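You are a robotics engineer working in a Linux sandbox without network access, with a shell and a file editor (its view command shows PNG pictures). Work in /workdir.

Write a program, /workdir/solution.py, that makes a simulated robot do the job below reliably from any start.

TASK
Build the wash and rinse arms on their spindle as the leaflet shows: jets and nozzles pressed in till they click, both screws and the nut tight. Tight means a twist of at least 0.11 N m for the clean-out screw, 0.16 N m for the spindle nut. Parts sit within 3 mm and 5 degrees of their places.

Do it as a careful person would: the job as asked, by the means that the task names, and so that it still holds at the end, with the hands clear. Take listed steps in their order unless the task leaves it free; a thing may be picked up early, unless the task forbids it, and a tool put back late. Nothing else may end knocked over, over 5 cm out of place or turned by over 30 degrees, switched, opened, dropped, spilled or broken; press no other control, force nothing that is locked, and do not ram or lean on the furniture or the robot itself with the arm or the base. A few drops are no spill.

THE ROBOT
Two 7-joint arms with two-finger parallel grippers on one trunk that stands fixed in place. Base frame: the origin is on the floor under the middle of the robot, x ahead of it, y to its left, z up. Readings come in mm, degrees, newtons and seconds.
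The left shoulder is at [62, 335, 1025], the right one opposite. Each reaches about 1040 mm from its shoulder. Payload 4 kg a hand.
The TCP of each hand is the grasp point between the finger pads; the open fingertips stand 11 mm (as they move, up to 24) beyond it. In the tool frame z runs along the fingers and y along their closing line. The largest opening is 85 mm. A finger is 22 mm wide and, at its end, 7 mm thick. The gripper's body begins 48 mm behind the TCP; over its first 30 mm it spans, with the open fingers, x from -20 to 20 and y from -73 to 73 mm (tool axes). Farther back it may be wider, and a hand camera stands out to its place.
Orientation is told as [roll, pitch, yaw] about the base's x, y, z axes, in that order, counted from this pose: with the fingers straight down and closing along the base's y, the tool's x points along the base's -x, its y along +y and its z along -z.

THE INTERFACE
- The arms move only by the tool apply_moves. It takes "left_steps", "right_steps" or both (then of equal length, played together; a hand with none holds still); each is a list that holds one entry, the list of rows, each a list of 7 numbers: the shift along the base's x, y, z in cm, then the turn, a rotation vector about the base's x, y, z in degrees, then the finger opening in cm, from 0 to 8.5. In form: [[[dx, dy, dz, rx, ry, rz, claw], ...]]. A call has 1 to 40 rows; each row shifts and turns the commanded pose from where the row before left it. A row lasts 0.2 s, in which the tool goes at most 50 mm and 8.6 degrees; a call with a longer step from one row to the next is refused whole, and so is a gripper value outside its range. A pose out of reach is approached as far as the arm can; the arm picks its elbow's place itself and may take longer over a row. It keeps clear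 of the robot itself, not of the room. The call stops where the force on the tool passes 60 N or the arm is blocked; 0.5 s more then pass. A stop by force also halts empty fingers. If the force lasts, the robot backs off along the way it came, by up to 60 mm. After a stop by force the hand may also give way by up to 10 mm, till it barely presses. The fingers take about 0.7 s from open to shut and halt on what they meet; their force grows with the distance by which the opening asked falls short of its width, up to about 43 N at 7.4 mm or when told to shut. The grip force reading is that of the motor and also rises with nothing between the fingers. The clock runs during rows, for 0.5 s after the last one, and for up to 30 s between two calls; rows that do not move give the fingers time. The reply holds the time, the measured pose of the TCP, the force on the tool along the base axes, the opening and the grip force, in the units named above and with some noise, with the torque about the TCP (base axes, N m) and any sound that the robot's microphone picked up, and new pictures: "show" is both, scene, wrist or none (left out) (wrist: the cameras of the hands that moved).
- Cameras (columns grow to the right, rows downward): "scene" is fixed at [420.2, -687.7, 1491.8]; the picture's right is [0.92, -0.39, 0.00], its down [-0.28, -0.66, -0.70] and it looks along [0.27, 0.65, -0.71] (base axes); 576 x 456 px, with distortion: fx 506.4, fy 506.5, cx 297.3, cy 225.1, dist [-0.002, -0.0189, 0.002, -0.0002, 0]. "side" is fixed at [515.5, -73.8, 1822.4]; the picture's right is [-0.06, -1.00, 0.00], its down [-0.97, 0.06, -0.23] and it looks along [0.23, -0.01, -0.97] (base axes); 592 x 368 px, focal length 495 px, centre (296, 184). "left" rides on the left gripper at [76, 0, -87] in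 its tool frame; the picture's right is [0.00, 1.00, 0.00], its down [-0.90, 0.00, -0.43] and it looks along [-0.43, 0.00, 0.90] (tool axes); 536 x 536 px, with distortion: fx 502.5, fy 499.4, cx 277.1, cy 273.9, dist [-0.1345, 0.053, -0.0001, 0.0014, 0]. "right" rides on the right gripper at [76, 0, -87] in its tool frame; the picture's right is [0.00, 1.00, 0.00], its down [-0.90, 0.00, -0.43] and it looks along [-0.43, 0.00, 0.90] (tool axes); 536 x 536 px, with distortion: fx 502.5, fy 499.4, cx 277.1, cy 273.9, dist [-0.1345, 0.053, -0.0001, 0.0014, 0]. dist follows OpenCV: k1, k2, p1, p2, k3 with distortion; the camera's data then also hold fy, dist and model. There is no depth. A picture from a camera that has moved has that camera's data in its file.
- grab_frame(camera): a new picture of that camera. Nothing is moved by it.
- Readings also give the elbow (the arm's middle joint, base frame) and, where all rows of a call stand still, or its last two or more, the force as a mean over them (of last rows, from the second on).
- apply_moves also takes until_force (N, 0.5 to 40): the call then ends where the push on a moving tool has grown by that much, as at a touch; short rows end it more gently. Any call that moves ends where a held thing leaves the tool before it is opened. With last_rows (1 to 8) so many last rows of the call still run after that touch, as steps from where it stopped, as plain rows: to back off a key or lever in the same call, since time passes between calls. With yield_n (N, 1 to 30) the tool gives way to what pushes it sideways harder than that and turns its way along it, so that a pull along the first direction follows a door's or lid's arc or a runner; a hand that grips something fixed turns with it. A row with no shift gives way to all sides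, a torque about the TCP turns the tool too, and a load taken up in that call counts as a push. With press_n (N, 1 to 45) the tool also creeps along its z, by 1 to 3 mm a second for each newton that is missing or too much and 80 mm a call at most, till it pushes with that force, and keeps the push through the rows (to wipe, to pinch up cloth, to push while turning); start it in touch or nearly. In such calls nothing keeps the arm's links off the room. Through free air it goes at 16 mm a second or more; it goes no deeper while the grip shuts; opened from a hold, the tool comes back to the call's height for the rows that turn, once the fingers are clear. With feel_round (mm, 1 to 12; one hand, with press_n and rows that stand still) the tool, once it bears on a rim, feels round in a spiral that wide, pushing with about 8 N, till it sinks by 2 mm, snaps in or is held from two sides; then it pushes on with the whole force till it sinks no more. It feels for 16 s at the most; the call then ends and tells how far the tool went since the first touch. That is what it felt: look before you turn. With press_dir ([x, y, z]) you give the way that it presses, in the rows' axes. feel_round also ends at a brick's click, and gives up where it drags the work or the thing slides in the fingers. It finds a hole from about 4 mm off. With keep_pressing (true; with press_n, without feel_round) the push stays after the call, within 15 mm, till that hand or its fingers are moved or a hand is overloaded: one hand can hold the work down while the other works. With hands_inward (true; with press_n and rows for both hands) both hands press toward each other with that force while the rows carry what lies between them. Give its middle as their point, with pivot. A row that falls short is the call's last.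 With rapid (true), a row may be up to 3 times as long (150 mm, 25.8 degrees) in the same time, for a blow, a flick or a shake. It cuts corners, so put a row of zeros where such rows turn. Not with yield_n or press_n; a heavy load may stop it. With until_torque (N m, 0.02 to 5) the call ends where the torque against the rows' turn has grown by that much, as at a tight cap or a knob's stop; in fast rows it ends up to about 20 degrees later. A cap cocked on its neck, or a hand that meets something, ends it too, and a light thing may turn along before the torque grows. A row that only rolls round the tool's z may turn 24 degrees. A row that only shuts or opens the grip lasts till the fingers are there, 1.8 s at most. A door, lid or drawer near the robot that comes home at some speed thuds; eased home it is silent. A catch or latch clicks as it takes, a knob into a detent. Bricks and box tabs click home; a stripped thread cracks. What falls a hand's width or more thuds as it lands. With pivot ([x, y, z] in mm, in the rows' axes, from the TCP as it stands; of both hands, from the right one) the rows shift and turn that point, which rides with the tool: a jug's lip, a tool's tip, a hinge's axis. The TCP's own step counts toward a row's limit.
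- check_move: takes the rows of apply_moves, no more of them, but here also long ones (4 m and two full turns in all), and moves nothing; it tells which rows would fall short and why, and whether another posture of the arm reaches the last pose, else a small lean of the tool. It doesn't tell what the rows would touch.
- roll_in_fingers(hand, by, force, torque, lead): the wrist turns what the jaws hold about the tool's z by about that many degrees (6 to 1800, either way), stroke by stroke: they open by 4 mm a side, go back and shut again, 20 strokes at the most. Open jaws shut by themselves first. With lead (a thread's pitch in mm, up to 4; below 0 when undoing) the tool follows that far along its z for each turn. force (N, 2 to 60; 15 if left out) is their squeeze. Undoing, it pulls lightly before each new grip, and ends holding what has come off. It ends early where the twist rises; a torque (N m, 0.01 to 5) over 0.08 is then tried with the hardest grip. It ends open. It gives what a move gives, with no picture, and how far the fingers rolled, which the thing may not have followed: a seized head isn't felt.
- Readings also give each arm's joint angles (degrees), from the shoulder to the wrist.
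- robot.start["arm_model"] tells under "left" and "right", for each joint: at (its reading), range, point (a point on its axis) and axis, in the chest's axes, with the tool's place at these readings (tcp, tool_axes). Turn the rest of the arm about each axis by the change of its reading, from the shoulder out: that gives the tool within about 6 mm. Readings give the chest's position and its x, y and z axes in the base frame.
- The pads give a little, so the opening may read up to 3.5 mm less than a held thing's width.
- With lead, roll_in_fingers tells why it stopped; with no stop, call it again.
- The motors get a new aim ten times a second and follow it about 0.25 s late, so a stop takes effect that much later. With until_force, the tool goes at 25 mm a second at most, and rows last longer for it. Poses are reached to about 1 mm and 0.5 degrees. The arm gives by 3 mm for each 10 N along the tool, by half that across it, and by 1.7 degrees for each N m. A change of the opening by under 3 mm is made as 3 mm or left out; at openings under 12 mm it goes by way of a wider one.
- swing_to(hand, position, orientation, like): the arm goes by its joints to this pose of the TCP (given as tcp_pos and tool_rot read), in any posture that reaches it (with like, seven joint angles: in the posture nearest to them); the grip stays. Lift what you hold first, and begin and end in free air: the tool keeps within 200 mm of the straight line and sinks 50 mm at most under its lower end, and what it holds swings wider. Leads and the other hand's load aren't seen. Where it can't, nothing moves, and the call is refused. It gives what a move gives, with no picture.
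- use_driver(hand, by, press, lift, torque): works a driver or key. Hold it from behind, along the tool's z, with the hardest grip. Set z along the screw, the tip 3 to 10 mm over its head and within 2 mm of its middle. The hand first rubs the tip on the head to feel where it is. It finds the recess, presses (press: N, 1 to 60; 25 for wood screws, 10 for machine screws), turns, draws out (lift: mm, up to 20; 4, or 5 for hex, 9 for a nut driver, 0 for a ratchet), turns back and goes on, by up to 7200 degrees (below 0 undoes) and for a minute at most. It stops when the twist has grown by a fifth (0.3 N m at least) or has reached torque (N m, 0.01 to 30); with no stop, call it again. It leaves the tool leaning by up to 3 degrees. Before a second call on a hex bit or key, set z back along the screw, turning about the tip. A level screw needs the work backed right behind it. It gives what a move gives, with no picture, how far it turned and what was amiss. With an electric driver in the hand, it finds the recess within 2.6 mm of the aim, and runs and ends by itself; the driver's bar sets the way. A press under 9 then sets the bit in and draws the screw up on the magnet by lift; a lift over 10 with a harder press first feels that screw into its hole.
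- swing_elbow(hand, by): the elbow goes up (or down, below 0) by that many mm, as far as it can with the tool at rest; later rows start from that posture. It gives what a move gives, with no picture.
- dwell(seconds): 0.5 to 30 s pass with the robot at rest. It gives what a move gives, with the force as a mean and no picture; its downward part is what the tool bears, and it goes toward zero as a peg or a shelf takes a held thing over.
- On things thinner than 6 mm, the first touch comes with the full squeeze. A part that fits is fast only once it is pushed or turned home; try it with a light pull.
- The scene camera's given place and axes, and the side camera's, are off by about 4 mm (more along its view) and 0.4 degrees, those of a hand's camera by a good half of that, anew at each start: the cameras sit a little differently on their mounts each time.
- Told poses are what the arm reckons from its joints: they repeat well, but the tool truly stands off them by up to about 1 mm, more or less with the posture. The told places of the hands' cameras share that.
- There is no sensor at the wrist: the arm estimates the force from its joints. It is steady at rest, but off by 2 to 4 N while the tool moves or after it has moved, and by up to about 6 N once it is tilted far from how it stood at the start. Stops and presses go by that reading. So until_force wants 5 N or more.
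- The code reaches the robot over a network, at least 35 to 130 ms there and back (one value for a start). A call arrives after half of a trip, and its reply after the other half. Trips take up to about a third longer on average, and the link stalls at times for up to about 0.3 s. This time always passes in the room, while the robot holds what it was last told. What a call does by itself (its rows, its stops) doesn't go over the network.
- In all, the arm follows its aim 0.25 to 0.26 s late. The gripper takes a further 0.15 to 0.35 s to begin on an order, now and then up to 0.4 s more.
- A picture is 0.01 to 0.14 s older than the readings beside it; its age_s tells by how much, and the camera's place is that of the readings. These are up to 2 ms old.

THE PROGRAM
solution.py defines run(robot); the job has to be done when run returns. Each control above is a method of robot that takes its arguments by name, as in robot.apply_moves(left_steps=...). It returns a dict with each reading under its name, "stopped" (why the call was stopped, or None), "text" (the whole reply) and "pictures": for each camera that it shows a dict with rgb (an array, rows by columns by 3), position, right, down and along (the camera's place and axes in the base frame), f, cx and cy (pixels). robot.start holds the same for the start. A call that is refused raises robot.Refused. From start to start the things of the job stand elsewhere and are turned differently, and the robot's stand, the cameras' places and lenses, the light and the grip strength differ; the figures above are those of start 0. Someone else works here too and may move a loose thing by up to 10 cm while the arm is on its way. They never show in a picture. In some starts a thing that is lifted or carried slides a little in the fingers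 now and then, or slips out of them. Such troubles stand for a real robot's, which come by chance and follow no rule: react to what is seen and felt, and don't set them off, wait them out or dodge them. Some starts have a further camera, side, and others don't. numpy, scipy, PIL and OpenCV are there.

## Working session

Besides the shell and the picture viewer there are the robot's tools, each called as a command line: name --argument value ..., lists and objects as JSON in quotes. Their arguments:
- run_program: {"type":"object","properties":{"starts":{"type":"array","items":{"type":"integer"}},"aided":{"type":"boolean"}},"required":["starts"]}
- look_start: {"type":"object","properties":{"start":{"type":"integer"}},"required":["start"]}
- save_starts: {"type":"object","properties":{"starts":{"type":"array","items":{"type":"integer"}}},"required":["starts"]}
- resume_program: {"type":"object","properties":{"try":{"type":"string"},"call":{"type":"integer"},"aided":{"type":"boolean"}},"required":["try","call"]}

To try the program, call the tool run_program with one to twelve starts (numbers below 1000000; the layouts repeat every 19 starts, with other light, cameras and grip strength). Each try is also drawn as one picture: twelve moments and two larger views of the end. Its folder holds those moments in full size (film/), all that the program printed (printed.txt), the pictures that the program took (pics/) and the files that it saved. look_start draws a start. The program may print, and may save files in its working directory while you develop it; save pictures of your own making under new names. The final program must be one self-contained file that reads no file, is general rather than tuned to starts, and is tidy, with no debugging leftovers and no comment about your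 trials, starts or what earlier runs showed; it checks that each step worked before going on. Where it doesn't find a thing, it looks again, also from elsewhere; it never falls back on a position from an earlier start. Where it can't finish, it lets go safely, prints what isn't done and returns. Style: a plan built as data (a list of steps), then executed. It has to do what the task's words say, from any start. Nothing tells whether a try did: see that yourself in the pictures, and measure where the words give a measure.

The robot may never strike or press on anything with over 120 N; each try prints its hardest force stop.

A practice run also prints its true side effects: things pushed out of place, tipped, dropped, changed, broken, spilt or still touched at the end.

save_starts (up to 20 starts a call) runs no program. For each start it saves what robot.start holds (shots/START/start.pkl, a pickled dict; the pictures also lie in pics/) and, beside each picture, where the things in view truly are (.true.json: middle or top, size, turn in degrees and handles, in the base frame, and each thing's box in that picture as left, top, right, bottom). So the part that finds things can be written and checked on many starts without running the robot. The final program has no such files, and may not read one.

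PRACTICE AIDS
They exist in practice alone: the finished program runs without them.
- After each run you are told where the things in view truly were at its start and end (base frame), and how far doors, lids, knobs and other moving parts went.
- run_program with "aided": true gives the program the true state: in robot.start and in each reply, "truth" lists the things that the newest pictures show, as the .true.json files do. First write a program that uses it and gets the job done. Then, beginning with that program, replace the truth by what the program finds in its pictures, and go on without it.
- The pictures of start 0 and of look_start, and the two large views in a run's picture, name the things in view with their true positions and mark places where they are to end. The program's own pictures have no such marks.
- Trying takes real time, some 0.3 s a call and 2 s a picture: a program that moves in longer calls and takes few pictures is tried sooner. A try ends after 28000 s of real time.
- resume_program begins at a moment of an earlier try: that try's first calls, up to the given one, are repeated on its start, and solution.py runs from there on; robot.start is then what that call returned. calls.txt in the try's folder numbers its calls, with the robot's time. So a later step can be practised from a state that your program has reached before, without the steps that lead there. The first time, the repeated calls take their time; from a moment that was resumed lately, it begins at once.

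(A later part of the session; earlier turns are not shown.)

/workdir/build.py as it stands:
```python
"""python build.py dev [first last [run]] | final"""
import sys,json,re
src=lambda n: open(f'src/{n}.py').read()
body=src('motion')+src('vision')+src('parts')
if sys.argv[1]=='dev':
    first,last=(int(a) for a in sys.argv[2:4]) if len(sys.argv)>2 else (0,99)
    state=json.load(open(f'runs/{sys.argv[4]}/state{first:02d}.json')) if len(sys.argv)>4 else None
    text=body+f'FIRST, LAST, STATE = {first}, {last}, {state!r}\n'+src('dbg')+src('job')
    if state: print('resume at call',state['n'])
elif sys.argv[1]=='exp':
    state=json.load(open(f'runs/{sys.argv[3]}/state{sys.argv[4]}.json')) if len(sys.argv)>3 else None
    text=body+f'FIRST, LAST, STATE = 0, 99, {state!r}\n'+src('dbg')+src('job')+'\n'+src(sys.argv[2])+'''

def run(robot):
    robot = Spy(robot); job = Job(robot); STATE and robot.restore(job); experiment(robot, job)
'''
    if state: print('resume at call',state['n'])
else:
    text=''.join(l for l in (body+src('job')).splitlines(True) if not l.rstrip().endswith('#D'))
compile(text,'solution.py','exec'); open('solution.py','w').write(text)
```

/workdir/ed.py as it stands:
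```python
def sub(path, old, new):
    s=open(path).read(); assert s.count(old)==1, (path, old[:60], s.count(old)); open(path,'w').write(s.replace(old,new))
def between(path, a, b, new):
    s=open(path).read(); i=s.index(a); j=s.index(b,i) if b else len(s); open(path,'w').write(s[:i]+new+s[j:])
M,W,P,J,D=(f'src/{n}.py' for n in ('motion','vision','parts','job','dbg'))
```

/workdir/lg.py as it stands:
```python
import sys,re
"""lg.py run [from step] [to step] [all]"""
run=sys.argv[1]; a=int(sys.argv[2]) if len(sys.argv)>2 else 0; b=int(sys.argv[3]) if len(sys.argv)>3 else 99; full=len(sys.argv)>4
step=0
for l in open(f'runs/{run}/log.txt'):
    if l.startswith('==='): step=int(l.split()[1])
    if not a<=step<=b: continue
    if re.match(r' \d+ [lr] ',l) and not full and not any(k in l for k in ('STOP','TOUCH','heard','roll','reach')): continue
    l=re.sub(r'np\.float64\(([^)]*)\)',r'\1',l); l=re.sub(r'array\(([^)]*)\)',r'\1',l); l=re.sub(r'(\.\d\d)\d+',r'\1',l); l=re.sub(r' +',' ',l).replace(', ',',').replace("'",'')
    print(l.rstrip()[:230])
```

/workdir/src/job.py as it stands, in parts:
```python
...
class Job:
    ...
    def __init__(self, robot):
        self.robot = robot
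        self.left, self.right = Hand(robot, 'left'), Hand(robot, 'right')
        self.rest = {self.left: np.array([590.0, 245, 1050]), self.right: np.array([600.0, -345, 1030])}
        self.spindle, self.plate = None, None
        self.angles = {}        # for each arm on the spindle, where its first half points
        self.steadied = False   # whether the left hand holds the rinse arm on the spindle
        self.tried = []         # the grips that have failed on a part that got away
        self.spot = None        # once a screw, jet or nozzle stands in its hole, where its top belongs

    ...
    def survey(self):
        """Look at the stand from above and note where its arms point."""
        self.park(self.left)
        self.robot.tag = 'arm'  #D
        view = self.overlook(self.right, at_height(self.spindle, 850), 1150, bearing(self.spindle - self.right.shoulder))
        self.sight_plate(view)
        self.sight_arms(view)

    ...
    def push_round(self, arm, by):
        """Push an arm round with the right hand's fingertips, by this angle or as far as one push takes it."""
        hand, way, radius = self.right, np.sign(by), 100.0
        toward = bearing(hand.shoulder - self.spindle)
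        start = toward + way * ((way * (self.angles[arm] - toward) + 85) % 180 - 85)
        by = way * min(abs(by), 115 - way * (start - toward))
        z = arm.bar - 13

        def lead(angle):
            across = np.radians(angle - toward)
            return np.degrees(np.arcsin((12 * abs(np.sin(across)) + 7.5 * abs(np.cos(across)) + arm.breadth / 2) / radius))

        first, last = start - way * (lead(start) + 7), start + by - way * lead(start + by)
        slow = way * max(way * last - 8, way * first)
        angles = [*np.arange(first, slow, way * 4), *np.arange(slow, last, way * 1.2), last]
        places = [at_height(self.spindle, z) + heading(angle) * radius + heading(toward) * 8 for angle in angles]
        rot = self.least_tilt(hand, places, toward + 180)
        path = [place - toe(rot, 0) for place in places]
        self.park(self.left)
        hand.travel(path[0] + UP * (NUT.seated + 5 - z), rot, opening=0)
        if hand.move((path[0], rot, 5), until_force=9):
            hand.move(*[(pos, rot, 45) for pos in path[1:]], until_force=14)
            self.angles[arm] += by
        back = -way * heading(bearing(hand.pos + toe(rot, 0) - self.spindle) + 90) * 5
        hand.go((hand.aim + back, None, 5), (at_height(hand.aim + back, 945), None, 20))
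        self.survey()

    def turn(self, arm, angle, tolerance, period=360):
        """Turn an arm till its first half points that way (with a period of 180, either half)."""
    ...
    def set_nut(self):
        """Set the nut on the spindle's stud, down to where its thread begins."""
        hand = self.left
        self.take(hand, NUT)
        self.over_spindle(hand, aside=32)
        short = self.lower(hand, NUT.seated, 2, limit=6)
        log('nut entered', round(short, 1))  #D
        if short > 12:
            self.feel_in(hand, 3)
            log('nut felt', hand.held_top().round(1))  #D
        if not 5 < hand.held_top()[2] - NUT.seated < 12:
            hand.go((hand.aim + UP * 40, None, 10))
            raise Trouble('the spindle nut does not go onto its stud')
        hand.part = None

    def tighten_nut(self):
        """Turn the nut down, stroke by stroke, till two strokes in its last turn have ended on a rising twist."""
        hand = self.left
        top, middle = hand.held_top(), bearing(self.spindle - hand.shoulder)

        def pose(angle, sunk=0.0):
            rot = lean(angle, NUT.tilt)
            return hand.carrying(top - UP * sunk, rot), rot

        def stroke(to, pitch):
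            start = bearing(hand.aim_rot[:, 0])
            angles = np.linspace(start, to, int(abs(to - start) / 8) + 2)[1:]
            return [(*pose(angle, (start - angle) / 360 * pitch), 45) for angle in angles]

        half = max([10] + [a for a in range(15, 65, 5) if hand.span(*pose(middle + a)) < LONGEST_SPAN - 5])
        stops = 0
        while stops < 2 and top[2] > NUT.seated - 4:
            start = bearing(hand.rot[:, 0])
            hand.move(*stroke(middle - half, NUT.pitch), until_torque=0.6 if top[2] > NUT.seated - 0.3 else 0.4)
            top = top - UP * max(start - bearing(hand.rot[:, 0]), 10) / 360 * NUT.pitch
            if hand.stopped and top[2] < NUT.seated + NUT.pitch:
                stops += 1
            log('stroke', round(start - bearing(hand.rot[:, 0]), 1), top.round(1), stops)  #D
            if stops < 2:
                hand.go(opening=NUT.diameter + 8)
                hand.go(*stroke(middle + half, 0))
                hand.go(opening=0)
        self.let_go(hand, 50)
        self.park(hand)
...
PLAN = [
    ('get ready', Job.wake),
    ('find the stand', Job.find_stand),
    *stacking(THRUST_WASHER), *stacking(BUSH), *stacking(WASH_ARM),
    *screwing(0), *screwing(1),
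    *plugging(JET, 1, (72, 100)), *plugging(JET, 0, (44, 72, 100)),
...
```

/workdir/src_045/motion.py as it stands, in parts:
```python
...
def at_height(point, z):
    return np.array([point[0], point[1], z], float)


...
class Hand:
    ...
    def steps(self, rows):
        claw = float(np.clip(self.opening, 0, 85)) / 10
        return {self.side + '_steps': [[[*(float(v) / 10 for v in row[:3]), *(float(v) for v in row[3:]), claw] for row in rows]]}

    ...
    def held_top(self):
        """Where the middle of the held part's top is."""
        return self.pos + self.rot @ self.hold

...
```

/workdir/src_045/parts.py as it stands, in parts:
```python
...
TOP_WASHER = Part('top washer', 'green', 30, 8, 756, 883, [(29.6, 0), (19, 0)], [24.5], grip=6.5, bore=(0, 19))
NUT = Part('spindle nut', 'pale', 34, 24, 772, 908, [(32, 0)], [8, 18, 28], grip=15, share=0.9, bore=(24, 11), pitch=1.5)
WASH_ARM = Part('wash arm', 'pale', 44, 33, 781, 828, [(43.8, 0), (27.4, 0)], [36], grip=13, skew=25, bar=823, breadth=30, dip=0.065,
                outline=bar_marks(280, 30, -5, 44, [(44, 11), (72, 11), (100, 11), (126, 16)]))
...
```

```bash
cd /workdir && python lg.py 046_start322 31 32 all | grep -E "^stroke|nut entered|nut felt|^held" | tail -12 | tr '\n' ';' | cut -c1-700; echo; python lg.py 046_start322 31 31 all | tail -22 | cut -c1-150;  for r in runs/046*; do echo -n "$(grep '^nut entered' $r/log.txt | cut -d' ' -f3)/$(grep -c '^stroke' $r/log.txt)/$(grep '^stroke' $r/log.txt | tail -1 | cut -d']' -f1 | awk '{print $NF}') "; done; grep -h "^slid" -A1 runs/04[256]*/log.txt | paste - - - | awk '{gsub(/[\[\]]/," "); if ($5>0.08) print}' | cut -c1-150
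```

```text
stroke 110.5 [713.5 -90.3 912.4] 0;stroke 109.9 [713.5 -90.3 911.9] 0;stroke 110.0 [713.5 -90.3 911.5] 0;stroke 109.8 [713.5 -90.3 911. ] 0;stroke 110.3 [713.5 -90.3 910.5] 0;stroke 109.7 [713.5 -90.3 910.1] 0;stroke 14.4 [713.5 -90.3 910. ] 0;stroke 24.1 [713.5 -90.3 909.9] 0;stroke 14.2 [713.5 -90.3 909.9] 0;stroke 33.6 [713.5 -90.3 909.7] 0;stroke 61.6 [713.5 -90.3 909.5] 1;stroke 16.1 [713.5 -90.3 909.4] 2;

 652 l 1 [590.0,245.3,1050.2] [-0.1,34.9,179.6] F[-1.9,-1.0,1.4] Tz0.13 w85.2 t1093.4/2080
find spindle nut [([645.7,192.9],0,0.51)]
 654 l 8 [641.3,192.7,822.8] [0.3,35.2,179.9] F[-2.2,-0.9,0.8] Tz0.07 w44.1 t1095.8/2083
 655 l 1 [641.2,192.9,823.1] [0.3,35.1,179.9] F[-1.9,-0.9,0.5] Tz0.08 w44.1 t1096.5/2084
near [646.96 192.59 772. ] 0.0 0.57 1.0
 657 l 2 [641.0,192.3,801.4] [0.0,34.8,-179.8] F[-1.6,0.0,0.1] Tz0.03 w44.1 t1097.6/2085
 658 l 5 {until_force: 9} [641.2,192.4,782.2] [0.0,34.8,-179.8] F[-2.6,-1.5,-0.2] Tz0.22 w44.1 t1099.1/2086
 659 l 1 [641.1,192.8,782.8] [0.0,34.8,-179.8] F[-3.3,-1.4,-0.3] Tz0.19 w33.6 t1100.8/2088
 660 l 6 [641.1,193.4,827.6] [0.0,34.8,-179.8] F[-2.5,-1.9,-0.8] Tz0.06 w33.6 t1102.5/2090
 661 l 1 [641.4,193.5,828.1] [-0.1,35.2,179.9] F[-2.9,-1.2,-0.5] Tz0.15 w33.6 t1103.3/2091
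slid [ 0. 0.3 -1.5] 0.06
held spindle nut shift [ 0. -0.56 0. ] 0.49 [647.2 193. 817.9]
 663 l 13 [682.3,-69.3,947.0] [-0.3,35.2,146.4] F[-2.2,-0.1,0.6] Tz-0.02 w33.6 t1106.5/2096
 664 l 1 [682.3,-69.3,946.6] [-0.3,35.1,146.5] F[-2.4,-0.2,0.4] Tz-0.01 w33.6 t1107.2/2096
slid [ 0.3 0.1 -3.8] 0.02
held spindle nut shift [-0.89 0.3 0. ] 0.57 [686.3 -72.2 936.4]
spindle [713.6 -90.7 786. ] -81.8 0.42 [713.7 -90.31 900. ] 0.48
 666 l 6 [709.3,-87.9,938.0] [-0.3,35.1,146.4] F[-3.3,-0.1,-0.9] Tz0.05 w33.6 t1109.3/2100
 667 l 1 [710.2,-87.3,937.7] [0.2,35.1,147.2] F[-3.5,-0.2,-0.9] Tz0.1 w33.6 t1110.0/2100
 668 l 10 {until_force: 6} [709.5,-87.4,929.2] [0.3,35.1,147.2] F[-3.7,0.3,1.9] Tz0.1 w33.6 t1112.2/2106 TOUCH
 669 l 6 {until_force: 6} [709.5,-87.4,929.2] [0.2,35.1,147.2] F[-3.3,-0.1,1.9] Tz0.11 w33.6 t1113.7/2111 TOUCH
nut entered 11.0
9.1/24/907.1 9.1/29/907.9 11.0/26/909.4 8.6/22/907.5 8.7/26/907.6 9.0/22/907.6 9.1/24/908. 8.9/20/907.7 8.0/21/906.9 9.5/21/908. 9.0/23/907.6 9.8/22/908.6 slid  -0.4  0.5 -4.3  0.19	held wash arm shift  -1.61 -0.32 -4.32  0.56  764.2 -55.  944.3 	--
slid  0.9 0.3 4.1  0.18	held wash arm shift   1.74 -0.16  4.08  0.55  766.4 -55.4 949.3 	--
slid  2.  0.3 6.3  0.09	held rinse nozzle shift  0.25 0.05 6.31  0.53   802.3 -185.7  884.  	--
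slid  -0.2 -0.1 -2.8  0.17	held wash arm shift  -0.7  -0.01 -2.81  0.43  728.9 -85.5 945.3 	--
slid  -0.4  0.1 -5.7  0.11	held rinse arm shift  -2.09 -0.07 -5.66  0.39  727.3 -83.6 930.6 	--
slid   0.1  0.1 -2.2  0.16	held wash arm shift  -1.25  0.24 -2.21  0.61  708.4 -48.9 946.4 	--
slid  -0.7  0.3 -4.6  0.2	held wash arm shift  -1.65  0.39 -4.58  0.51  722.5 -68.2 941.1 	--
slid   0.1  0.5 -7.   0.25	held bearing bush shift  -0.46  0.14 -7.01  0.63  638.5 290.2 819.9 	--
slid  -0.4  0.2 -4.6  0.12	held rinse arm shift  -0.46 -1.31 -4.63  0.45   716.4 -101.1  931.  	--
slid  -0.   0.1 -1.6  0.09	held wash arm shift  -1.88 -0.67 -1.61  0.62  731.8 -97.7 942.9 	--
slid  2.  0.2 6.9  0.09	held rinse nozzle shift   0.59 -0.44  6.91  0.43   790.4 -106.5  885.4 	--
slid   0.1  0.  -2.2  0.09	held rinse arm shift  -0.6   0.5  -2.16  0.47  718.6 -72.1 934.  	--
slid  1.9 0.4 6.7  0.11	held rinse nozzle shift   0.62 -0.34  6.67  0.45   745.8 -125.2  886.7 	--
slid  1.8 0.8 6.2  0.1	held rinse nozzle shift  0.45 0.34 6.17  0.42   745.1 -125.2  885.6 	--
slid   0.   0.2 -2.9  0.14	held wash arm shift  -0.52 -0.31 -2.88  0.49  709.2 -47.3 941.7 	--
slid   0.   0.3 -2.3  0.13	held spindle nut shift   0.1   0.   -2.33  0.63  653.5 114.3 815.1 	--
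```

```bash
cd /workdir && python - <<'E'
from ed import *
sub(P,"bore=(24, 11), pitch=1.5)","bore=(24, 11),\n           pitch=1.5, thread=9)")
sub(J,'''        if short > 12:
''','''        if short > NUT.thread + 3.5:
''')
sub(J,'''        if not 5 < hand.held_top()[2] - NUT.seated < 12:
''','''        if abs(hand.held_top()[2] - NUT.seated - NUT.thread) > 3.5:
''')
sub(J,'''        stops = 0
        while stops < 2 and top[2] > NUT.seated - 4:
''','''        stops, home = 0, top[2] - NUT.thread
        while stops < 2 and top[2] > NUT.seated - 5:
''')
sub(J,'''until_torque=0.6 if top[2] > NUT.seated - 0.3 else 0.4)''','''until_torque=0.6 if top[2] > home - 0.3 else 0.4)''')
sub(J,'''top[2] < NUT.seated + NUT.pitch:''','''top[2] < NUT.seated + 4:''')
sub(J,'''till two strokes in its last turn have ended on a rising twist''','''till two strokes near its seat have ended on a rising twist''')
sub(J,'''        self.spot = None        # once''','''        self.shortfall = 0.0    # how much farther to push an arm, after pushes that did not reach it
        self.spot = None        # once''')
sub(J,'''        hand, way, radius = self.right, np.sign(by), 100.0
''','''        hand, way, radius, before = self.right, np.sign(by), 100.0, self.angles[arm]
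''')
sub(J,'''toward + way * ((way * (self.angles[arm] - toward) + 85) % 180 - 85)''','''toward + way * ((way * (before - toward) + 85) % 180 - 85)''')
sub(J,'''        by = way * min(abs(by), 115 - way * (start - toward))''','''        by = way * min(abs(by) + self.shortfall, 115 - way * (start - toward))''')
sub(J,'''(at_height(hand.aim + back, 945), None, 20))
        self.survey()
''','''(at_height(hand.aim + back, 945), None, 20))
        self.survey()
        self.shortfall = self.shortfall + 2 if abs(self.angles[arm] - before) < 1 else 0.0
''')
E
python build.py dev 33 99 046_start322
```

```text
resume at call 773
```

resume_program --try "046_start322" --call 773 --aided true

```text
start 322: the program ran to its end; ended at 1482 s after 67 calls; force stops 0; side effects: none; picture: runs/047_start322/film.png
truly, at the start (base frame, mm): spindle stand middle [714.0, -90.0, 820.0], turned -82.0 degrees; thrust washer middle [747.0, 394.0, 752.0], turned -117.0 degrees; bearing bush middle [721.0, 342.0, 765.0], turned -117.0 degrees; wash arm middle [835.0, 225.0, 764.0], turned -117.0 degrees; arm spacer middle [697.0, 293.0, 759.0], turned -117.0 degrees; rinse arm middle [769.0, 258.0, 760.0], turned -117.0 degrees; top washer middle [673.0, 245.0, 752.0], turned -117.0 degrees; clean-out screw middle [790.0, -420.0, 765.0], turned -90.0 degrees; clean-out screw middle [725.0, -420.0, 765.0], turned -90.0 degrees; wash jet middle [790.0, -265.0, 759.0], turned -90.0 degrees; wash jet middle [790.0, -315.0, 759.0], turned -90.0 degrees; wash jet middle [790.0, -365.0, 759.0], turned -90.0 degrees; wash jet middle [725.0, -265.0, 759.0], turned -90.0 degrees; wash jet middle [725.0, -315.0, 759.0], turned -90.0 degrees; wash jet middle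 [725.0, -365.0, 759.0], turned -90.0 degrees; rinse nozzle middle [660.0, -265.0, 758.0], turned -90.0 degrees
truly, at the end (base frame, mm): spindle stand middle [710.0, -91.0, 820.0], turned -85.0 degrees; thrust washer middle [710.0, -91.0, 790.0], turned -98.0 degrees; bearing bush middle [710.0, -91.0, 812.0], turned -98.0 degrees; wash arm middle [710.0, -91.0, 811.0], turned 97.0 degrees; arm spacer middle [710.0, -91.0, 840.0], turned -151.0 degrees; rinse arm middle [710.0, -91.0, 863.0], turned 97.0 degrees; top washer middle [710.0, -91.0, 879.0], turned -76.0 degrees; clean-out screw middle [726.0, -216.0, 827.0], turned 5.0 degrees; clean-out screw middle [694.0, 34.0, 827.0], turned -176.0 degrees; wash jet middle [716.0, -135.0, 824.0], turned 4.0 degrees; wash jet middle [698.0, 8.0, 824.0], turned -176.0 degrees; wash jet middle [701.0, -20.0, 824.0], turned -175.0 degrees; wash jet middle [705.0, -48.0, 824.0], turned -175.0 degrees; wash jet middle [719.0, -163.0, 824.0], turned 4.0 degrees; wash jet middle [723.0, -191.0, 824.0], turned 5.0 degrees; rinse nozzle middle [724.0, -202.0, 874.0], turned -98.0 degrees
The arms are built.
```

```bash
cd /workdir && cp -r src src_047 && python build.py final && grep -n "#" solution.py | cut -c1-170; grep -nE "log\(|Spy|\.tag|\.show|truth|open\(|pickle|STATE" solution.py; head -12 solution.py; python build.py dev
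```

```text
10:WRIST = 309.5          # from the TCP back to the wrist
11:SHORTEST_SPAN, LONGEST_SPAN = 280, 720     # from the shoulder to the wrist
14:CRUISE = 990           # with the TCP this high, hand and load clear the spindle
39:# ---------------------------------------------------------------- geometry
104:# ---------------------------------------------------------------- the hands
113:        self.part, self.hold = None, np.zeros(3)    # what it holds, and where that part's top is in the tool's axes
118:        self.origin = self.pos, self.rot            # where it took the last part, and in which pose
119:        self.others, self.seats = [], []            # where more of that kind stand, and where parts have stood
120:        self.astray, self.ready = None, None        # a part that got away, and its top's place once it stands again
185:        if np.linalg.norm(self.pos - pos) > 2.5 and not loaded:     # the arm may still be on its way
251:# ---------------------------------------------------------------- seeing
253:# Hue and its spread, least and most saturation, darkest and lightest value (the table's is 1).
410:        shown = cv2.morphologyEx(shown * 1.0, cv2.MORPH_CLOSE, cv2.getStructuringElement(cv2.MORPH_ELLIPSE, (7, 7)))   # over glints
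469:# ---------------------------------------------------------------- the kit
579:# ---------------------------------------------------------------- standing a part up
623:# ---------------------------------------------------------------- the job
633:        self.angles = {}        # for each arm on the spindle, where its first half points
634:        self.steadied = False   # whether the left hand holds the rinse arm on the spindle
635:        self.tried = []         # the grips that have failed on a part that got away
636:        self.shortfall = 0.0    # how much farther to push an arm, after pushes that did not reach it
637:        self.spot = None        # once a screw, jet or nozzle stands in its hole, where its top belongs
639:    # ---- looking about
680:            if self.angles and not found:       # the arms may hide its boss
739:    # ---- taking and holding
804:    # ---- a part that got away
873:        if abs(axis[2]) < 0.1:      # a lying part can be taken end to end as well, like a disc on its edge
900:    # ---- rings and arms
978:    # ---- turning the arms
1031:    # ---- screws, jets and nozzles
1075:        if short > 4 or part.free < 4:      # a short way in cannot be told from standing on the rim
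1091:        down = -UP - hand.rot[:, 2] * [0.5, 0.5, 0]     # a leaning hand creeps forward under load
1197:    # ---- the nut
1280:    *plugging(JET, 1, (44,)),       # last, to rock the arm level again after the pushes on its other half
290:        self.tones = np.log(self.rgb + 25)
419:        change = cv2.GaussianBlur(self.tones - np.log(ground * shade + 25), (0, 0), 0.7)
import contextlib

import cv2
import numpy as np
from scipy.spatial.transform import Rotation

UP = np.array([0.0, 0.0, 1.0])
FINGERS_DOWN = np.diag([-1.0, 1.0, -1.0])
EASY_POSTURE = [0, 30, 0, 90, 0, 30, 0]
WRIST = 309.5          # from the TCP back to the wrist
SHORTEST_SPAN, LONGEST_SPAN = 280, 720     # from the shoulder to the wrist
CAMERA = np.array([76.0, 0, -87])
```

```bash
cd /workdir && python - <<'E'
from ed import *
sub(M,'''import contextlib

''','''"""Build the wash and rinse arms on their spindle.

The left hand stacks the rings, the arms and the nut; the right hand fits the screws, jets and nozzles and turns
the arms to where it needs them. Everything is located in the hands' cameras. PLAN, at the end, lists the steps.
Lengths are in mm, angles in degrees, forces in newtons and torques in N m.
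"""
import contextlib

''')
E
python build.py dev
```

```text
(no output)
```

run_program --starts '[332,333,334,335,336,337,338,339,340,341,342,343]' --aided true

```text
start 332: the program ran to its end; ended at 1582 s after 909 calls; force stops 0; side effects: none; picture: runs/048_start332/film.png
truly, at the start (base frame, mm): spindle stand middle [769.0, -76.0, 820.0], turned -104.0 degrees; thrust washer middle [597.0, 336.0, 752.0], turned -73.0 degrees; bearing bush middle [614.0, 281.0, 765.0], turned -73.0 degrees; wash arm middle [778.0, 274.0, 764.0], turned -73.0 degrees; arm spacer middle [630.0, 229.0, 759.0], turned -73.0 degrees; rinse arm middle [707.0, 253.0, 760.0], turned -73.0 degrees; top washer middle [646.0, 177.0, 752.0], turned -73.0 degrees; clean-out screw middle [790.0, -420.0, 765.0], turned -90.0 degrees; clean-out screw middle [725.0, -420.0, 765.0], turned -90.0 degrees; wash jet middle [790.0, -265.0, 759.0], turned -90.0 degrees; wash jet middle [790.0, -315.0, 759.0], turned -90.0 degrees; wash jet middle [790.0, -365.0, 759.0], turned -90.0 degrees; wash jet middle [725.0, -265.0, 759.0], turned -90.0 degrees; wash jet middle [725.0, -315.0, 759.0], turned -90.0 degrees; wash jet middle [725.0, -365.0, 759.0], turned -90.0 degrees; rinse nozzle middle [660.0, -265.0, 758.0], turned -90.0 degrees
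truly, at the end (base frame, mm): spindle stand middle [769.0, -76.0, 820.0], turned -104.0 degrees; thrust washer middle [769.0, -75.0, 790.0], turned -50.0 degrees; bearing bush middle [769.0, -76.0, 812.0], turned -19.0 degrees; wash arm middle [769.0, -76.0, 811.0], turned -104.0 degrees; arm spacer middle [769.0, -76.0, 840.0], turned -109.0 degrees; rinse arm middle [769.0, -76.0, 863.0], turned 77.0 degrees; top washer middle [769.0, -76.0, 879.0], turned 131.0 degrees; clean-out screw middle [739.0, -198.0, 827.0], turned -16.0 degrees; clean-out screw middle [799.0, 46.0, 827.0], turned 163.0 degrees; wash jet middle [759.0, -119.0, 824.0], turned -16.0 degrees; wash jet middle [780.0, -33.0, 824.0], turned 163.0 degrees; wash jet middle [752.0, -146.0, 824.0], turned -18.0 degrees; wash jet middle [745.0, -173.0, 824.0], turned -19.0 degrees; rinse nozzle middle [756.0, -132.0, 875.0], turned -115.0 degrees; rinse nozzle middle [744.0, -185.0, 874.0], turned -117.0 degrees; rinse nozzle middle [794.0, 33.0, 875.0], turned 62.0 degrees
The arms are built.

start 333: the program ran to its end; ended at 1405 s after 801 calls; force stops 0; side effects: none; picture: runs/048_start333/film.png
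truly, at the start (base frame, mm): spindle stand middle [717.0, -100.0, 820.0], turned -79.0 degrees; thrust washer middle [713.0, 376.0, 752.0], turned -113.0 degrees; bearing bush middle [690.0, 322.0, 765.0], turned -113.0 degrees; wash arm middle [810.0, 212.0, 764.0], turned -113.0 degrees; arm spacer middle [669.0, 273.0, 759.0], turned -113.0 degrees; rinse arm middle [742.0, 241.0, 760.0], turned -113.0 degrees; top washer middle [647.0, 223.0, 752.0], turned -113.0 degrees; clean-out screw middle [790.0, -420.0, 765.0], turned -90.0 degrees; clean-out screw middle [725.0, -420.0, 765.0], turned -90.0 degrees; wash jet middle [790.0, -265.0, 759.0], turned -90.0 degrees; wash jet middle [790.0, -315.0, 759.0], turned -90.0 degrees; wash jet middle [790.0, -365.0, 759.0], turned -90.0 degrees; wash jet middle [725.0, -265.0, 759.0], turned -90.0 degrees; wash jet middle [725.0, -315.0, 759.0], turned -90.0 degrees; wash jet middle [725.0, -365.0, 759.0], turned -90.0 degrees; rinse nozzle middle [660.0, -265.0, 758.0], turned -90.0 degrees
truly, at the end (base frame, mm): spindle stand middle [717.0, -100.0, 820.0], turned -79.0 degrees; thrust washer middle [717.0, -100.0, 790.0], turned -172.0 degrees; bearing bush middle [717.0, -101.0, 812.0], turned 170.0 degrees; wash arm middle [718.0, -101.0, 811.0], turned 102.0 degrees; arm spacer middle [717.0, -100.0, 840.0], turned -148.0 degrees; rinse arm middle [718.0, -100.0, 863.0], turned 103.0 degrees; top washer middle [718.0, -100.0, 879.0], turned -66.0 degrees; clean-out screw middle [745.0, -224.0, 827.0], turned -1.0 degrees; clean-out screw middle [691.0, 22.0, 827.0], turned -170.0 degrees; wash jet middle [696.0, -3.0, 824.0], turned -164.0 degrees; wash jet middle [702.0, -30.0, 824.0], turned -165.0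 degrees; wash jet middle [727.0, -144.0, 824.0], turned 15.0 degrees; wash jet middle [708.0, -58.0, 824.0], turned -164.0 degrees; wash jet middle [733.0, -171.0, 824.0], turned 14.0 degrees; wash jet middle [739.0, -198.0, 824.0], turned 26.0 degrees; rinse nozzle middle [742.0, -209.0, 875.0], turned -91.0 degrees
The arms are built.

start 334: the program ran to its end; ended at 1430 s after 808 calls; force stops 0; side effects: none; picture: runs/048_start334/film.png
truly, at the start (base frame, mm): spindle stand middle [742.0, -119.0, 820.0], turned -85.0 degrees; thrust washer middle [599.0, 332.0, 752.0], turned -73.0 degrees; bearing bush middle [616.0, 276.0, 765.0], turned -73.0 degrees; wash arm middle [779.0, 269.0, 764.0], turned -73.0 degrees; arm spacer middle [631.0, 225.0, 759.0], turned -73.0 degrees; rinse arm middle [708.0, 248.0, 760.0], turned -73.0 degrees; top washer middle [647.0, 173.0, 752.0], turned -73.0 degrees; clean-out screw middle [790.0, -420.0, 765.0], turned -90.0 degrees; clean-out screw middle [725.0, -420.0, 765.0], turned -90.0 degrees; wash jet middle [790.0, -265.0, 759.0], turned -90.0 degrees; wash jet middle [790.0, -315.0, 759.0], turned -90.0 degrees; wash jet middle [790.0, -365.0, 759.0], turned -90.0 degrees; wash jet middle [725.0, -265.0, 759.0], turned -90.0 degrees; wash jet middle [725.0, -315.0, 759.0], turned -90.0 degrees; wash jet middle [725.0, -365.0, 759.0], turned -90.0 degrees; rinse nozzle middle [660.0, -265.0, 758.0], turned -90.0 degrees
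truly, at the end (base frame, mm): spindle stand middle [742.0, -118.0, 820.0], turned -85.0 degrees; thrust washer middle [742.0, -118.0, 790.0], turned -126.0 degrees; bearing bush middle [742.0, -119.0, 812.0], turned -124.0 degrees; wash arm middle [743.0, -119.0, 811.0], turned -85.0 degrees; arm spacer middle [742.0, -118.0, 840.0], turned -108.0 degrees; rinse arm middle [742.0, -118.0, 863.0], turned -85.0 degrees; top washer middle [742.0, -118.0, 879.0], turned -32.0 degrees; clean-out screw middle [754.0, -244.0, 827.0], turned 4.0 degrees; clean-out screw middle [732.0, 7.0, 827.0], turned -177.0 degrees; wash jet middle [747.0, -162.0, 824.0], turned 9.0 degrees; wash jet middle [737.0, -47.0, 824.0], turned -172.0 degrees; wash jet middle [734.0, -19.0, 824.0], turned -171.0 degrees; wash jet middle [739.0, -75.0, 824.0], turned -172.0 degrees; wash jet middle [749.0, -190.0, 824.0], turned 6.0 degrees; wash jet middle [751.0, -218.0, 824.0], turned 5.0 degrees; rinse nozzle middle [753.0, -230.0, 875.0], turned -102.0 degrees
The arms are built.

start 335: the program ran to its end; ended at 1434 s after 805 calls; force stops 0; side effects: none; picture: runs/048_start335/film.png
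truly, at the start (base frame, mm): spindle stand middle [715.0, -54.0, 820.0], turned -117.0 degrees; thrust washer middle [658.0, 340.0, 752.0], turned -86.0 degrees; bearing bush middle [662.0, 282.0, 765.0], turned -86.0 degrees; wash arm middle [820.0, 240.0, 764.0], turned -86.0 degrees; arm spacer middle [666.0, 228.0, 759.0], turned -86.0 degrees; rinse arm middle [746.0, 234.0, 760.0], turned -86.0 degrees; top washer middle [671.0, 174.0, 752.0], turned -86.0 degrees; clean-out screw middle [790.0, -420.0, 765.0], turned -90.0 degrees; clean-out screw middle [725.0, -420.0, 765.0], turned -90.0 degrees; wash jet middle [790.0, -265.0, 759.0], turned -90.0 degrees; wash jet middle [790.0, -315.0, 759.0], turned -90.0 degrees; wash jet middle [790.0, -365.0, 759.0], turned -90.0 degrees; wash jet middle [725.0, -265.0, 759.0], turned -90.0 degrees; wash jet middle [725.0, -315.0, 759.0], turned -90.0 degrees; wash jet middle [725.0, -365.0, 759.0], turned -90.0 degrees; rinse nozzle middle [660.0, -265.0, 758.0], turned -90.0 degrees
truly, at the end (base frame, mm): spindle stand middle [714.0, -54.0, 820.0], turned -117.0 degrees; thrust washer middle [714.0, -54.0, 790.0], turned -73.0 degrees; bearing bush middle [714.0, -54.0, 812.0], turned -73.0 degrees; wash arm middle [715.0, -54.0, 811.0], turned -117.0 degrees; arm spacer middle [714.0, -54.0, 840.0], turned -120.0 degrees; rinse arm middle [714.0, -54.0, 863.0], turned 63.0 degrees; top washer middle [714.0, -54.0, 879.0], turned 101.0 degrees; clean-out screw middle [658.0, -167.0, 827.0], turned -30.0 degrees; clean-out screw middle [771.0, 58.0, 827.0], turned 150.0 degrees; wash jet middle [747.0, 10.0, 824.0], turned 150.0 degrees; wash jet middle [760.0, 35.0, 824.0], turned 150.0 degrees; wash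 jet middle [734.0, -15.0, 824.0], turned 149.0 degrees; rinse nozzle middle [765.0, 46.0, 875.0], turned 52.0 degrees; rinse nozzle middle [663.0, -154.0, 874.0], turned -129.0 degrees; rinse nozzle middle [687.0, -106.0, 874.0], turned -126.0 degrees; rinse nozzle middle [741.0, -3.0, 875.0], turned 54.0 degrees
The arms are built.

start 336: the program ran to its end; ended at 1608 s after 925 calls; force stops 0; side effects: none; picture: runs/048_start336/film.png
truly, at the start (base frame, mm): spindle stand middle [748.0, -90.0, 820.0], turned -81.0 degrees; thrust washer middle [618.0, 363.0, 752.0], turned -88.0 degrees; bearing bush middle [620.0, 305.0, 765.0], turned -88.0 degrees; wash arm middle [775.0, 257.0, 764.0], turned -88.0 degrees; arm spacer middle [621.0, 251.0, 759.0], turned -88.0 degrees; rinse arm middle [701.0, 254.0, 760.0], turned -88.0 degrees; top washer middle [623.0, 197.0, 752.0], turned -88.0 degrees; clean-out screw middle [790.0, -420.0, 765.0], turned -90.0 degrees; clean-out screw middle [725.0, -420.0, 765.0], turned -90.0 degrees; wash jet middle [790.0, -265.0, 759.0], turned -90.0 degrees; wash jet middle [790.0, -315.0, 759.0], turned -90.0 degrees; wash jet middle [790.0, -365.0, 759.0], turned -90.0 degrees; wash jet middle [725.0, -265.0, 759.0], turned -90.0 degrees; wash jet middle [725.0, -315.0, 759.0], turned -90.0 degrees; wash jet middle [725.0, -365.0, 759.0], turned -90.0 degrees; rinse nozzle middle [660.0, -265.0, 758.0], turned -90.0 degrees
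truly, at the end (base frame, mm): spindle stand middle [748.0, -90.0, 820.0], turned -81.0 degrees; thrust washer middle [748.0, -90.0, 790.0], turned -77.0 degrees; bearing bush middle [748.0, -91.0, 812.0], turned -65.0 degrees; wash arm middle [749.0, -90.0, 811.0], turned -80.0 degrees; arm spacer middle [748.0, -90.0, 840.0], turned -106.0 degrees; rinse arm middle [749.0, -90.0, 863.0], turned -81.0 degrees; top washer middle [748.0, -90.0, 879.0], turned -40.0 degrees; clean-out screw middle [728.0, 34.0, 827.0], turned -172.0 degrees; clean-out screw middle [770.0, -215.0, 827.0], turned 7.0 degrees; wash jet middle [737.0, -19.0, 824.0], turned -172.0 degrees; wash jet middle [732.0, 8.0, 824.0], turned -172.0 degrees; wash jet middle [756.0, -134.0, 824.0], turned -64.0 degrees; wash jet middle [765.0, -189.0, 824.0], turned 10.0 degrees; wash jet middle [761.0, -161.0, 824.0], turned 7.0 degrees; wash jet middle [741.0, -47.0, 824.0], turned -172.0 degrees; rinse nozzle middle [767.0, -201.0, 874.0], turned -97.0 degrees
The arms are built.

start 337: the program ran to its end; ended at 1698 s after 990 calls; force stops 0; side effects: none; picture: runs/048_start337/film.png
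truly, at the start (base frame, mm): spindle stand middle [734.0, -98.0, 820.0], turned -74.0 degrees; thrust washer middle [695.0, 390.0, 752.0], turned -105.0 degrees; bearing bush middle [680.0, 334.0, 765.0], turned -105.0 degrees; wash arm middle [814.0, 242.0, 764.0], turned -105.0 degrees; arm spacer middle [666.0, 282.0, 759.0], turned -105.0 degrees; rinse arm middle [743.0, 261.0, 760.0], turned -105.0 degrees; top washer middle [652.0, 230.0, 752.0], turned -105.0 degrees; clean-out screw middle [786.0, -428.0, 765.0], turned -93.0 degrees; clean-out screw middle [721.0, -424.0, 765.0], turned -93.0 degrees; wash jet middle [795.0, -273.0, 759.0], turned -93.0 degrees; wash jet middle [792.0, -323.0, 759.0], turned -93.0 degrees; wash jet middle [789.0, -373.0, 759.0], turned -93.0 degrees; wash jet middle [730.0, -269.0, 759.0], turned -93.0 degrees; wash jet middle [727.0, -319.0, 759.0], turned -93.0 degrees; wash jet middle [724.0, -369.0, 759.0], turned -93.0 degrees; rinse nozzle middle [665.0, -266.0, 758.0], turned -93.0 degrees
truly, at the end (base frame, mm): spindle stand middle [734.0, -98.0, 820.0], turned -74.0 degrees; thrust washer middle [734.0, -98.0, 790.0], turned -99.0 degrees; bearing bush middle [734.0, -98.0, 812.0], turned -70.0 degrees; wash arm middle [735.0, -98.0, 811.0], turned 107.0 degrees; arm spacer middle [734.0, -98.0, 840.0], turned -133.0 degrees; rinse arm middle [735.0, -98.0, 863.0], turned 107.0 degrees; top washer middle [735.0, -98.0, 879.0], turned -54.0 degrees; clean-out screw middle [771.0, -219.0, 827.0], turned 11.0 degrees; clean-out screw middle [699.0, 23.0, 827.0], turned -168.0 degrees; wash jet middle [706.0, -2.0, 824.0], turned -168.0 degrees; wash jet middle [714.0, -29.0, 824.0], turned -168.0 degrees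; wash jet middle [748.0, -140.0, 824.0], turned -150.0 degrees; wash jet middle [764.0, -194.0, 824.0], turned 11.0 degrees; wash jet middle [756.0, -167.0, 824.0], turned 10.0 degrees; wash jet middle [723.0, -56.0, 824.0], turned -169.0 degrees; rinse nozzle middle [767.0, -205.0, 874.0], turned -96.0 degrees
The arms are built.

start 338: the program ran to its end; ended at 1553 s after 880 calls; force stops 0; side effects: none; picture: runs/048_start338/film.png
truly, at the start (base frame, mm): spindle stand middle [765.0, -54.0, 820.0], turned -99.0 degrees; thrust washer middle [621.0, 369.0, 752.0], turned -88.0 degrees; bearing bush middle [623.0, 311.0, 765.0], turned -88.0 degrees; wash arm middle [779.0, 262.0, 764.0], turned -88.0 degrees; arm spacer middle [625.0, 257.0, 759.0], turned -88.0 degrees; rinse arm middle [705.0, 260.0, 760.0], turned -88.0 degrees; top washer middle [627.0, 203.0, 752.0], turned -88.0 degrees; clean-out screw middle [790.0, -420.0, 765.0], turned -90.0 degrees; clean-out screw middle [725.0, -420.0, 765.0], turned -90.0 degrees; wash jet middle [790.0, -265.0, 759.0], turned -90.0 degrees; wash jet middle [790.0, -315.0, 759.0], turned -90.0 degrees; wash jet middle [790.0, -365.0, 759.0], turned -90.0 degrees; wash jet middle [725.0, -265.0, 759.0], turned -90.0 degrees; wash jet middle [725.0, -315.0, 759.0], turned -90.0 degrees; wash jet middle [725.0, -365.0, 759.0], turned -90.0 degrees; rinse nozzle middle [660.0, -265.0, 758.0], turned -90.0 degrees
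truly, at the end (base frame, mm): spindle stand middle [765.0, -54.0, 820.0], turned -99.0 degrees; thrust washer middle [765.0, -54.0, 790.0], turned -76.0 degrees; bearing bush middle [765.0, -54.0, 812.0], turned -19.0 degrees; wash arm middle [765.0, -54.0, 811.0], turned -99.0 degrees; arm spacer middle [765.0, -54.0, 840.0], turned -113.0 degrees; rinse arm middle [765.0, -54.0, 863.0], turned -99.0 degrees; top washer middle [765.0, -54.0, 879.0], turned -61.0 degrees; clean-out screw middle [746.0, -179.0, 827.0], turned -11.0 degrees; clean-out screw middle [784.0, 70.0, 827.0], turned 169.0 degrees; wash jet middle [758.0, -98.0, 824.0], turned -10.0 degrees; wash jet middle [776.0, 17.0, 824.0], turned 169.0 degrees; wash jet middle [780.0, 44.0, 824.0], turned 169.0 degrees; wash jet middle [772.0, -11.0, 824.0], turned 169.0 degrees; wash jet middle [754.0, -126.0, 824.0], turned -12.0 degrees; wash jet middle [750.0, -153.0, 824.0], turned -10.0 degrees; rinse nozzle middle [747.0, -165.0, 874.0], turned -114.0 degrees
The arms are built.

start 339: the program ran to its end; ended at 1520 s after 832 calls; force stops 0; side effects: none; picture: runs/048_start339/film.png
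truly, at the start (base frame, mm): spindle stand middle [733.0, -50.0, 820.0], turned -109.0 degrees; thrust washer middle [627.0, 379.0, 752.0], turned -86.0 degrees; bearing bush middle [631.0, 321.0, 765.0], turned -86.0 degrees; wash arm middle [788.0, 277.0, 764.0], turned -86.0 degrees; arm spacer middle [634.0, 267.0, 759.0], turned -86.0 degrees; rinse arm middle [714.0, 272.0, 760.0], turned -86.0 degrees; top washer middle [638.0, 213.0, 752.0], turned -86.0 degrees; clean-out screw middle [790.0, -420.0, 765.0], turned -90.0 degrees; clean-out screw middle [725.0, -420.0, 765.0], turned -90.0 degrees; wash jet middle [790.0, -265.0, 759.0], turned -90.0 degrees; wash jet middle [790.0, -315.0, 759.0], turned -90.0 degrees; wash jet middle [790.0, -365.0, 759.0], turned -90.0 degrees; wash jet middle [725.0, -265.0, 759.0], turned -90.0 degrees; wash jet middle [725.0, -315.0, 759.0], turned -90.0 degrees; wash jet middle [725.0, -365.0, 759.0], turned -90.0 degrees; rinse nozzle middle [660.0, -265.0, 758.0], turned -90.0 degrees
truly, at the end (base frame, mm): spindle stand middle [734.0, -50.0, 820.0], turned -109.0 degrees; thrust washer middle [734.0, -49.0, 790.0], turned -72.0 degrees; bearing bush middle [734.0, -50.0, 812.0], turned -55.0 degrees; wash arm middle [734.0, -50.0, 811.0], turned -108.0 degrees; arm spacer middle [733.0, -49.0, 840.0], turned -117.0 degrees; rinse arm middle [734.0, -50.0, 863.0], turned -108.0 degrees; top washer middle [734.0, -50.0, 879.0], turned -70.0 degrees; clean-out screw middle [695.0, -170.0, 827.0], turned -20.0 degrees; clean-out screw middle [773.0, 70.0, 827.0], turned 160.0 degrees; wash jet middle [765.0, 45.0, 824.0], turned 158.0 degrees; wash jet middle [757.0, 18.0, 824.0], turned 158.0 degrees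; wash jet middle [720.0, -92.0, 824.0], turned -20.0 degrees; wash jet middle [703.0, -145.0, 824.0], turned -21.0 degrees; wash jet middle [712.0, -119.0, 824.0], turned -18.0 degrees; wash jet middle [748.0, -8.0, 824.0], turned 159.0 degrees; rinse nozzle middle [752.0, 5.0, 874.0], turned 65.0 degrees
The arms are built.

start 340: the program ran to its end; ended at 1611 s after 908 calls; force stops 0; side effects: none; picture: runs/048_start340/film.png
truly, at the start (base frame, mm): spindle stand middle [749.0, -112.0, 820.0], turned -81.0 degrees; thrust washer middle [686.0, 386.0, 752.0], turned -108.0 degrees; bearing bush middle [668.0, 331.0, 765.0], turned -108.0 degrees; wash arm middle [798.0, 232.0, 764.0], turned -108.0 degrees; arm spacer middle [652.0, 280.0, 759.0], turned -108.0 degrees; rinse arm middle [728.0, 255.0, 760.0], turned -108.0 degrees; top washer middle [635.0, 229.0, 752.0], turned -108.0 degrees; clean-out screw middle [790.0, -420.0, 765.0], turned -90.0 degrees; clean-out screw middle [725.0, -420.0, 765.0], turned -90.0 degrees; wash jet middle [790.0, -265.0, 759.0], turned -90.0 degrees; wash jet middle [790.0, -315.0, 759.0], turned -90.0 degrees; wash jet middle [790.0, -365.0, 759.0], turned -90.0 degrees; wash jet middle [725.0, -265.0, 759.0], turned -90.0 degrees; wash jet middle [725.0, -315.0, 759.0], turned -90.0 degrees; wash jet middle [725.0, -365.0, 759.0], turned -90.0 degrees; rinse nozzle middle [660.0, -265.0, 758.0], turned -90.0 degrees
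truly, at the end (base frame, mm): spindle stand middle [749.0, -112.0, 820.0], turned -81.0 degrees; thrust washer middle [749.0, -112.0, 790.0], turned -86.0 degrees; bearing bush middle [749.0, -112.0, 812.0], turned -57.0 degrees; wash arm middle [750.0, -112.0, 811.0], turned 99.0 degrees; arm spacer middle [749.0, -112.0, 840.0], turned -146.0 degrees; rinse arm middle [750.0, -112.0, 863.0], turned -81.0 degrees; top washer middle [750.0, -112.0, 879.0], turned 118.0 degrees; clean-out screw middle [770.0, -236.0, 827.0], turned 6.0 degrees; clean-out screw middle [730.0, 13.0, 827.0], turned -173.0 degrees; wash jet middle [734.0, -13.0, 824.0], turned -170.0 degrees; wash jet middle [739.0, -41.0, 824.0], turned -173.0 degrees; wash jet middle [757.0, -155.0, 824.0], turned 5.0 degrees; wash jet middle [743.0, -68.0, 824.0], turned -174.0 degrees; wash jet middle [761.0, -183.0, 824.0], turned 8.0 degrees; wash jet middle [766.0, -211.0, 824.0], turned 130.0 degrees; rinse nozzle middle [733.0, -1.0, 874.0], turned 80.0 degrees
The arms are built.

start 341: the program ran to its end; ended at 1526 s after 877 calls; force stops 0; side effects: none; picture: runs/048_start341/film.png
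truly, at the start (base frame, mm): spindle stand middle [714.0, -90.0, 820.0], turned -82.0 degrees; thrust washer middle [747.0, 394.0, 752.0], turned -117.0 degrees; bearing bush middle [721.0, 342.0, 765.0], turned -117.0 degrees; wash arm middle [835.0, 225.0, 764.0], turned -117.0 degrees; arm spacer middle [697.0, 293.0, 759.0], turned -117.0 degrees; rinse arm middle [769.0, 258.0, 760.0], turned -117.0 degrees; top washer middle [673.0, 245.0, 752.0], turned -117.0 degrees; clean-out screw middle [790.0, -420.0, 765.0], turned -90.0 degrees; clean-out screw middle [725.0, -420.0, 765.0], turned -90.0 degrees; wash jet middle [790.0, -265.0, 759.0], turned -90.0 degrees; wash jet middle [790.0, -315.0, 759.0], turned -90.0 degrees; wash jet middle [790.0, -365.0, 759.0], turned -90.0 degrees; wash jet middle [725.0, -265.0, 759.0], turned -90.0 degrees; wash jet middle [725.0, -315.0, 759.0], turned -90.0 degrees; wash jet middle [725.0, -365.0, 759.0], turned -90.0 degrees; rinse nozzle middle [660.0, -265.0, 758.0], turned -90.0 degrees
truly, at the end (base frame, mm): spindle stand middle [714.0, -90.0, 820.0], turned -82.0 degrees; thrust washer middle [714.0, -89.0, 790.0], turned -107.0 degrees; bearing bush middle [714.0, -90.0, 812.0], turned -96.0 degrees; wash arm middle [714.0, -90.0, 811.0], turned 99.0 degrees; arm spacer middle [714.0, -90.0, 840.0], turned -152.0 degrees; rinse arm middle [715.0, -90.0, 863.0], turned 99.0 degrees; top washer middle [714.0, -90.0, 879.0], turned -74.0 degrees; clean-out screw middle [735.0, -214.0, 827.0], turned 8.0 degrees; clean-out screw middle [694.0, 35.0, 827.0], turned -174.0 degrees; wash jet middle [721.0, -133.0, 824.0], turned 6.0 degrees; wash jet middle [703.0, -19.0, 824.0], turned -173.0 degrees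; wash jet middle [698.0, 9.0, 824.0], turned -174.0 degrees; wash jet middle [707.0, -46.0, 824.0], turned -174.0 degrees; wash jet middle [726.0, -161.0, 824.0], turned 4.0 degrees; wash jet middle [731.0, -188.0, 824.0], turned 10.0 degrees; rinse nozzle middle [732.0, -200.0, 874.0], turned -97.0 degrees
The arms are built.

start 342: the program ran to its end; ended at 1506 s after 813 calls; force stops 0; side effects: none; picture: runs/048_start342/film.png
truly, at the start (base frame, mm): spindle stand middle [719.0, -73.0, 820.0], turned -85.0 degrees; thrust washer middle [633.0, 357.0, 752.0], turned -90.0 degrees; bearing bush middle [634.0, 299.0, 765.0], turned -90.0 degrees; wash arm middle [788.0, 246.0, 764.0], turned -90.0 degrees; arm spacer middle [634.0, 245.0, 759.0], turned -90.0 degrees; rinse arm middle [714.0, 245.0, 760.0], turned -90.0 degrees; top washer middle [634.0, 191.0, 752.0], turned -90.0 degrees; clean-out screw middle [790.0, -420.0, 765.0], turned -90.0 degrees; clean-out screw middle [725.0, -420.0, 765.0], turned -90.0 degrees; wash jet middle [790.0, -265.0, 759.0], turned -90.0 degrees; wash jet middle [790.0, -315.0, 759.0], turned -90.0 degrees; wash jet middle [790.0, -365.0, 759.0], turned -90.0 degrees; wash jet middle [725.0, -265.0, 759.0], turned -90.0 degrees; wash jet middle [725.0, -315.0, 759.0], turned -90.0 degrees; wash jet middle [725.0, -365.0, 759.0], turned -90.0 degrees; rinse nozzle middle [660.0, -265.0, 758.0], turned -90.0 degrees
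truly, at the end (base frame, mm): spindle stand middle [719.0, -73.0, 820.0], turned -85.0 degrees; thrust washer middle [719.0, -73.0, 790.0], turned -63.0 degrees; bearing bush middle [719.0, -73.0, 812.0], turned -77.0 degrees; wash arm middle [719.0, -74.0, 811.0], turned -85.0 degrees; arm spacer middle [718.0, -73.0, 840.0], turned -125.0 degrees; rinse arm middle [719.0, -73.0, 863.0], turned -85.0 degrees; top washer middle [719.0, -73.0, 879.0], turned -50.0 degrees; clean-out screw middle [730.0, -199.0, 827.0], turned -10.0 degrees; clean-out screw middle [708.0, 52.0, 827.0], turned -177.0 degrees; wash jet middle [723.0, -117.0, 824.0], turned 3.0 degrees; wash jet middle [713.0, -2.0, 824.0], turned -178.0 degrees; wash jet middle [710.0, 26.0, 824.0], turned -178.0 degrees; wash jet middle [715.0, -30.0, 824.0], turned -177.0 degrees; wash jet middle [725.0, -145.0, 824.0], turned 4.0 degrees; wash jet middle [728.0, -173.0, 824.0], turned 3.0 degrees; rinse nozzle middle [729.0, -185.0, 874.0], turned -99.0 degrees
The arms are built.

start 343: the program ran to its end; ended at 1490 s after 841 calls; force stops 0; side effects: none; picture: runs/048_start343/film.png
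truly, at the start (base frame, mm): spindle stand middle [752.0, -86.0, 820.0], turned -55.0 degrees; thrust washer middle [613.0, 324.0, 752.0], turned -81.0 degrees; bearing bush middle [622.0, 267.0, 765.0], turned -81.0 degrees; wash arm middle [783.0, 237.0, 764.0], turned -81.0 degrees; arm spacer middle [631.0, 213.0, 759.0], turned -81.0 degrees; rinse arm middle [710.0, 226.0, 760.0], turned -81.0 degrees; top washer middle [639.0, 160.0, 752.0], turned -81.0 degrees; clean-out screw middle [790.0, -420.0, 765.0], turned -90.0 degrees; clean-out screw middle [725.0, -420.0, 765.0], turned -90.0 degrees; wash jet middle [790.0, -265.0, 759.0], turned -90.0 degrees; wash jet middle [790.0, -315.0, 759.0], turned -90.0 degrees; wash jet middle [790.0, -365.0, 759.0], turned -90.0 degrees; wash jet middle [725.0, -265.0, 759.0], turned -90.0 degrees; wash jet middle [725.0, -315.0, 759.0], turned -90.0 degrees; wash jet middle [725.0, -365.0, 759.0], turned -90.0 degrees; rinse nozzle middle [660.0, -265.0, 758.0], turned -90.0 degrees
truly, at the end (base frame, mm): spindle stand middle [752.0, -86.0, 820.0], turned -55.0 degrees; thrust washer middle [752.0, -85.0, 790.0], turned -67.0 degrees; bearing bush middle [752.0, -85.0, 812.0], turned -49.0 degrees; wash arm middle [753.0, -85.0, 811.0], turned 124.0 degrees; arm spacer middle [752.0, -85.0, 840.0], turned -115.0 degrees; rinse arm middle [753.0, -85.0, 863.0], turned 124.0 degrees; top washer middle [753.0, -85.0, 879.0], turned 170.0 degrees; clean-out screw middle [682.0, 19.0, 827.0], turned -146.0 degrees; clean-out screw middle [824.0, -189.0, 827.0], turned 33.0 degrees; wash jet middle [728.0, -48.0, 824.0], turned -148.0 degrees; wash jet middle [793.0, -144.0, 824.0], turned 32.0 degrees;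 wash jet middle [809.0, -167.0, 824.0], turned 32.0 degrees; wash jet middle [777.0, -121.0, 824.0], turned 32.0 degrees; wash jet middle [712.0, -25.0, 824.0], turned -146.0 degrees; wash jet middle [696.0, -2.0, 824.0], turned -146.0 degrees; rinse nozzle middle [785.0, -133.0, 874.0], turned -67.0 degrees
The arms are built.
```

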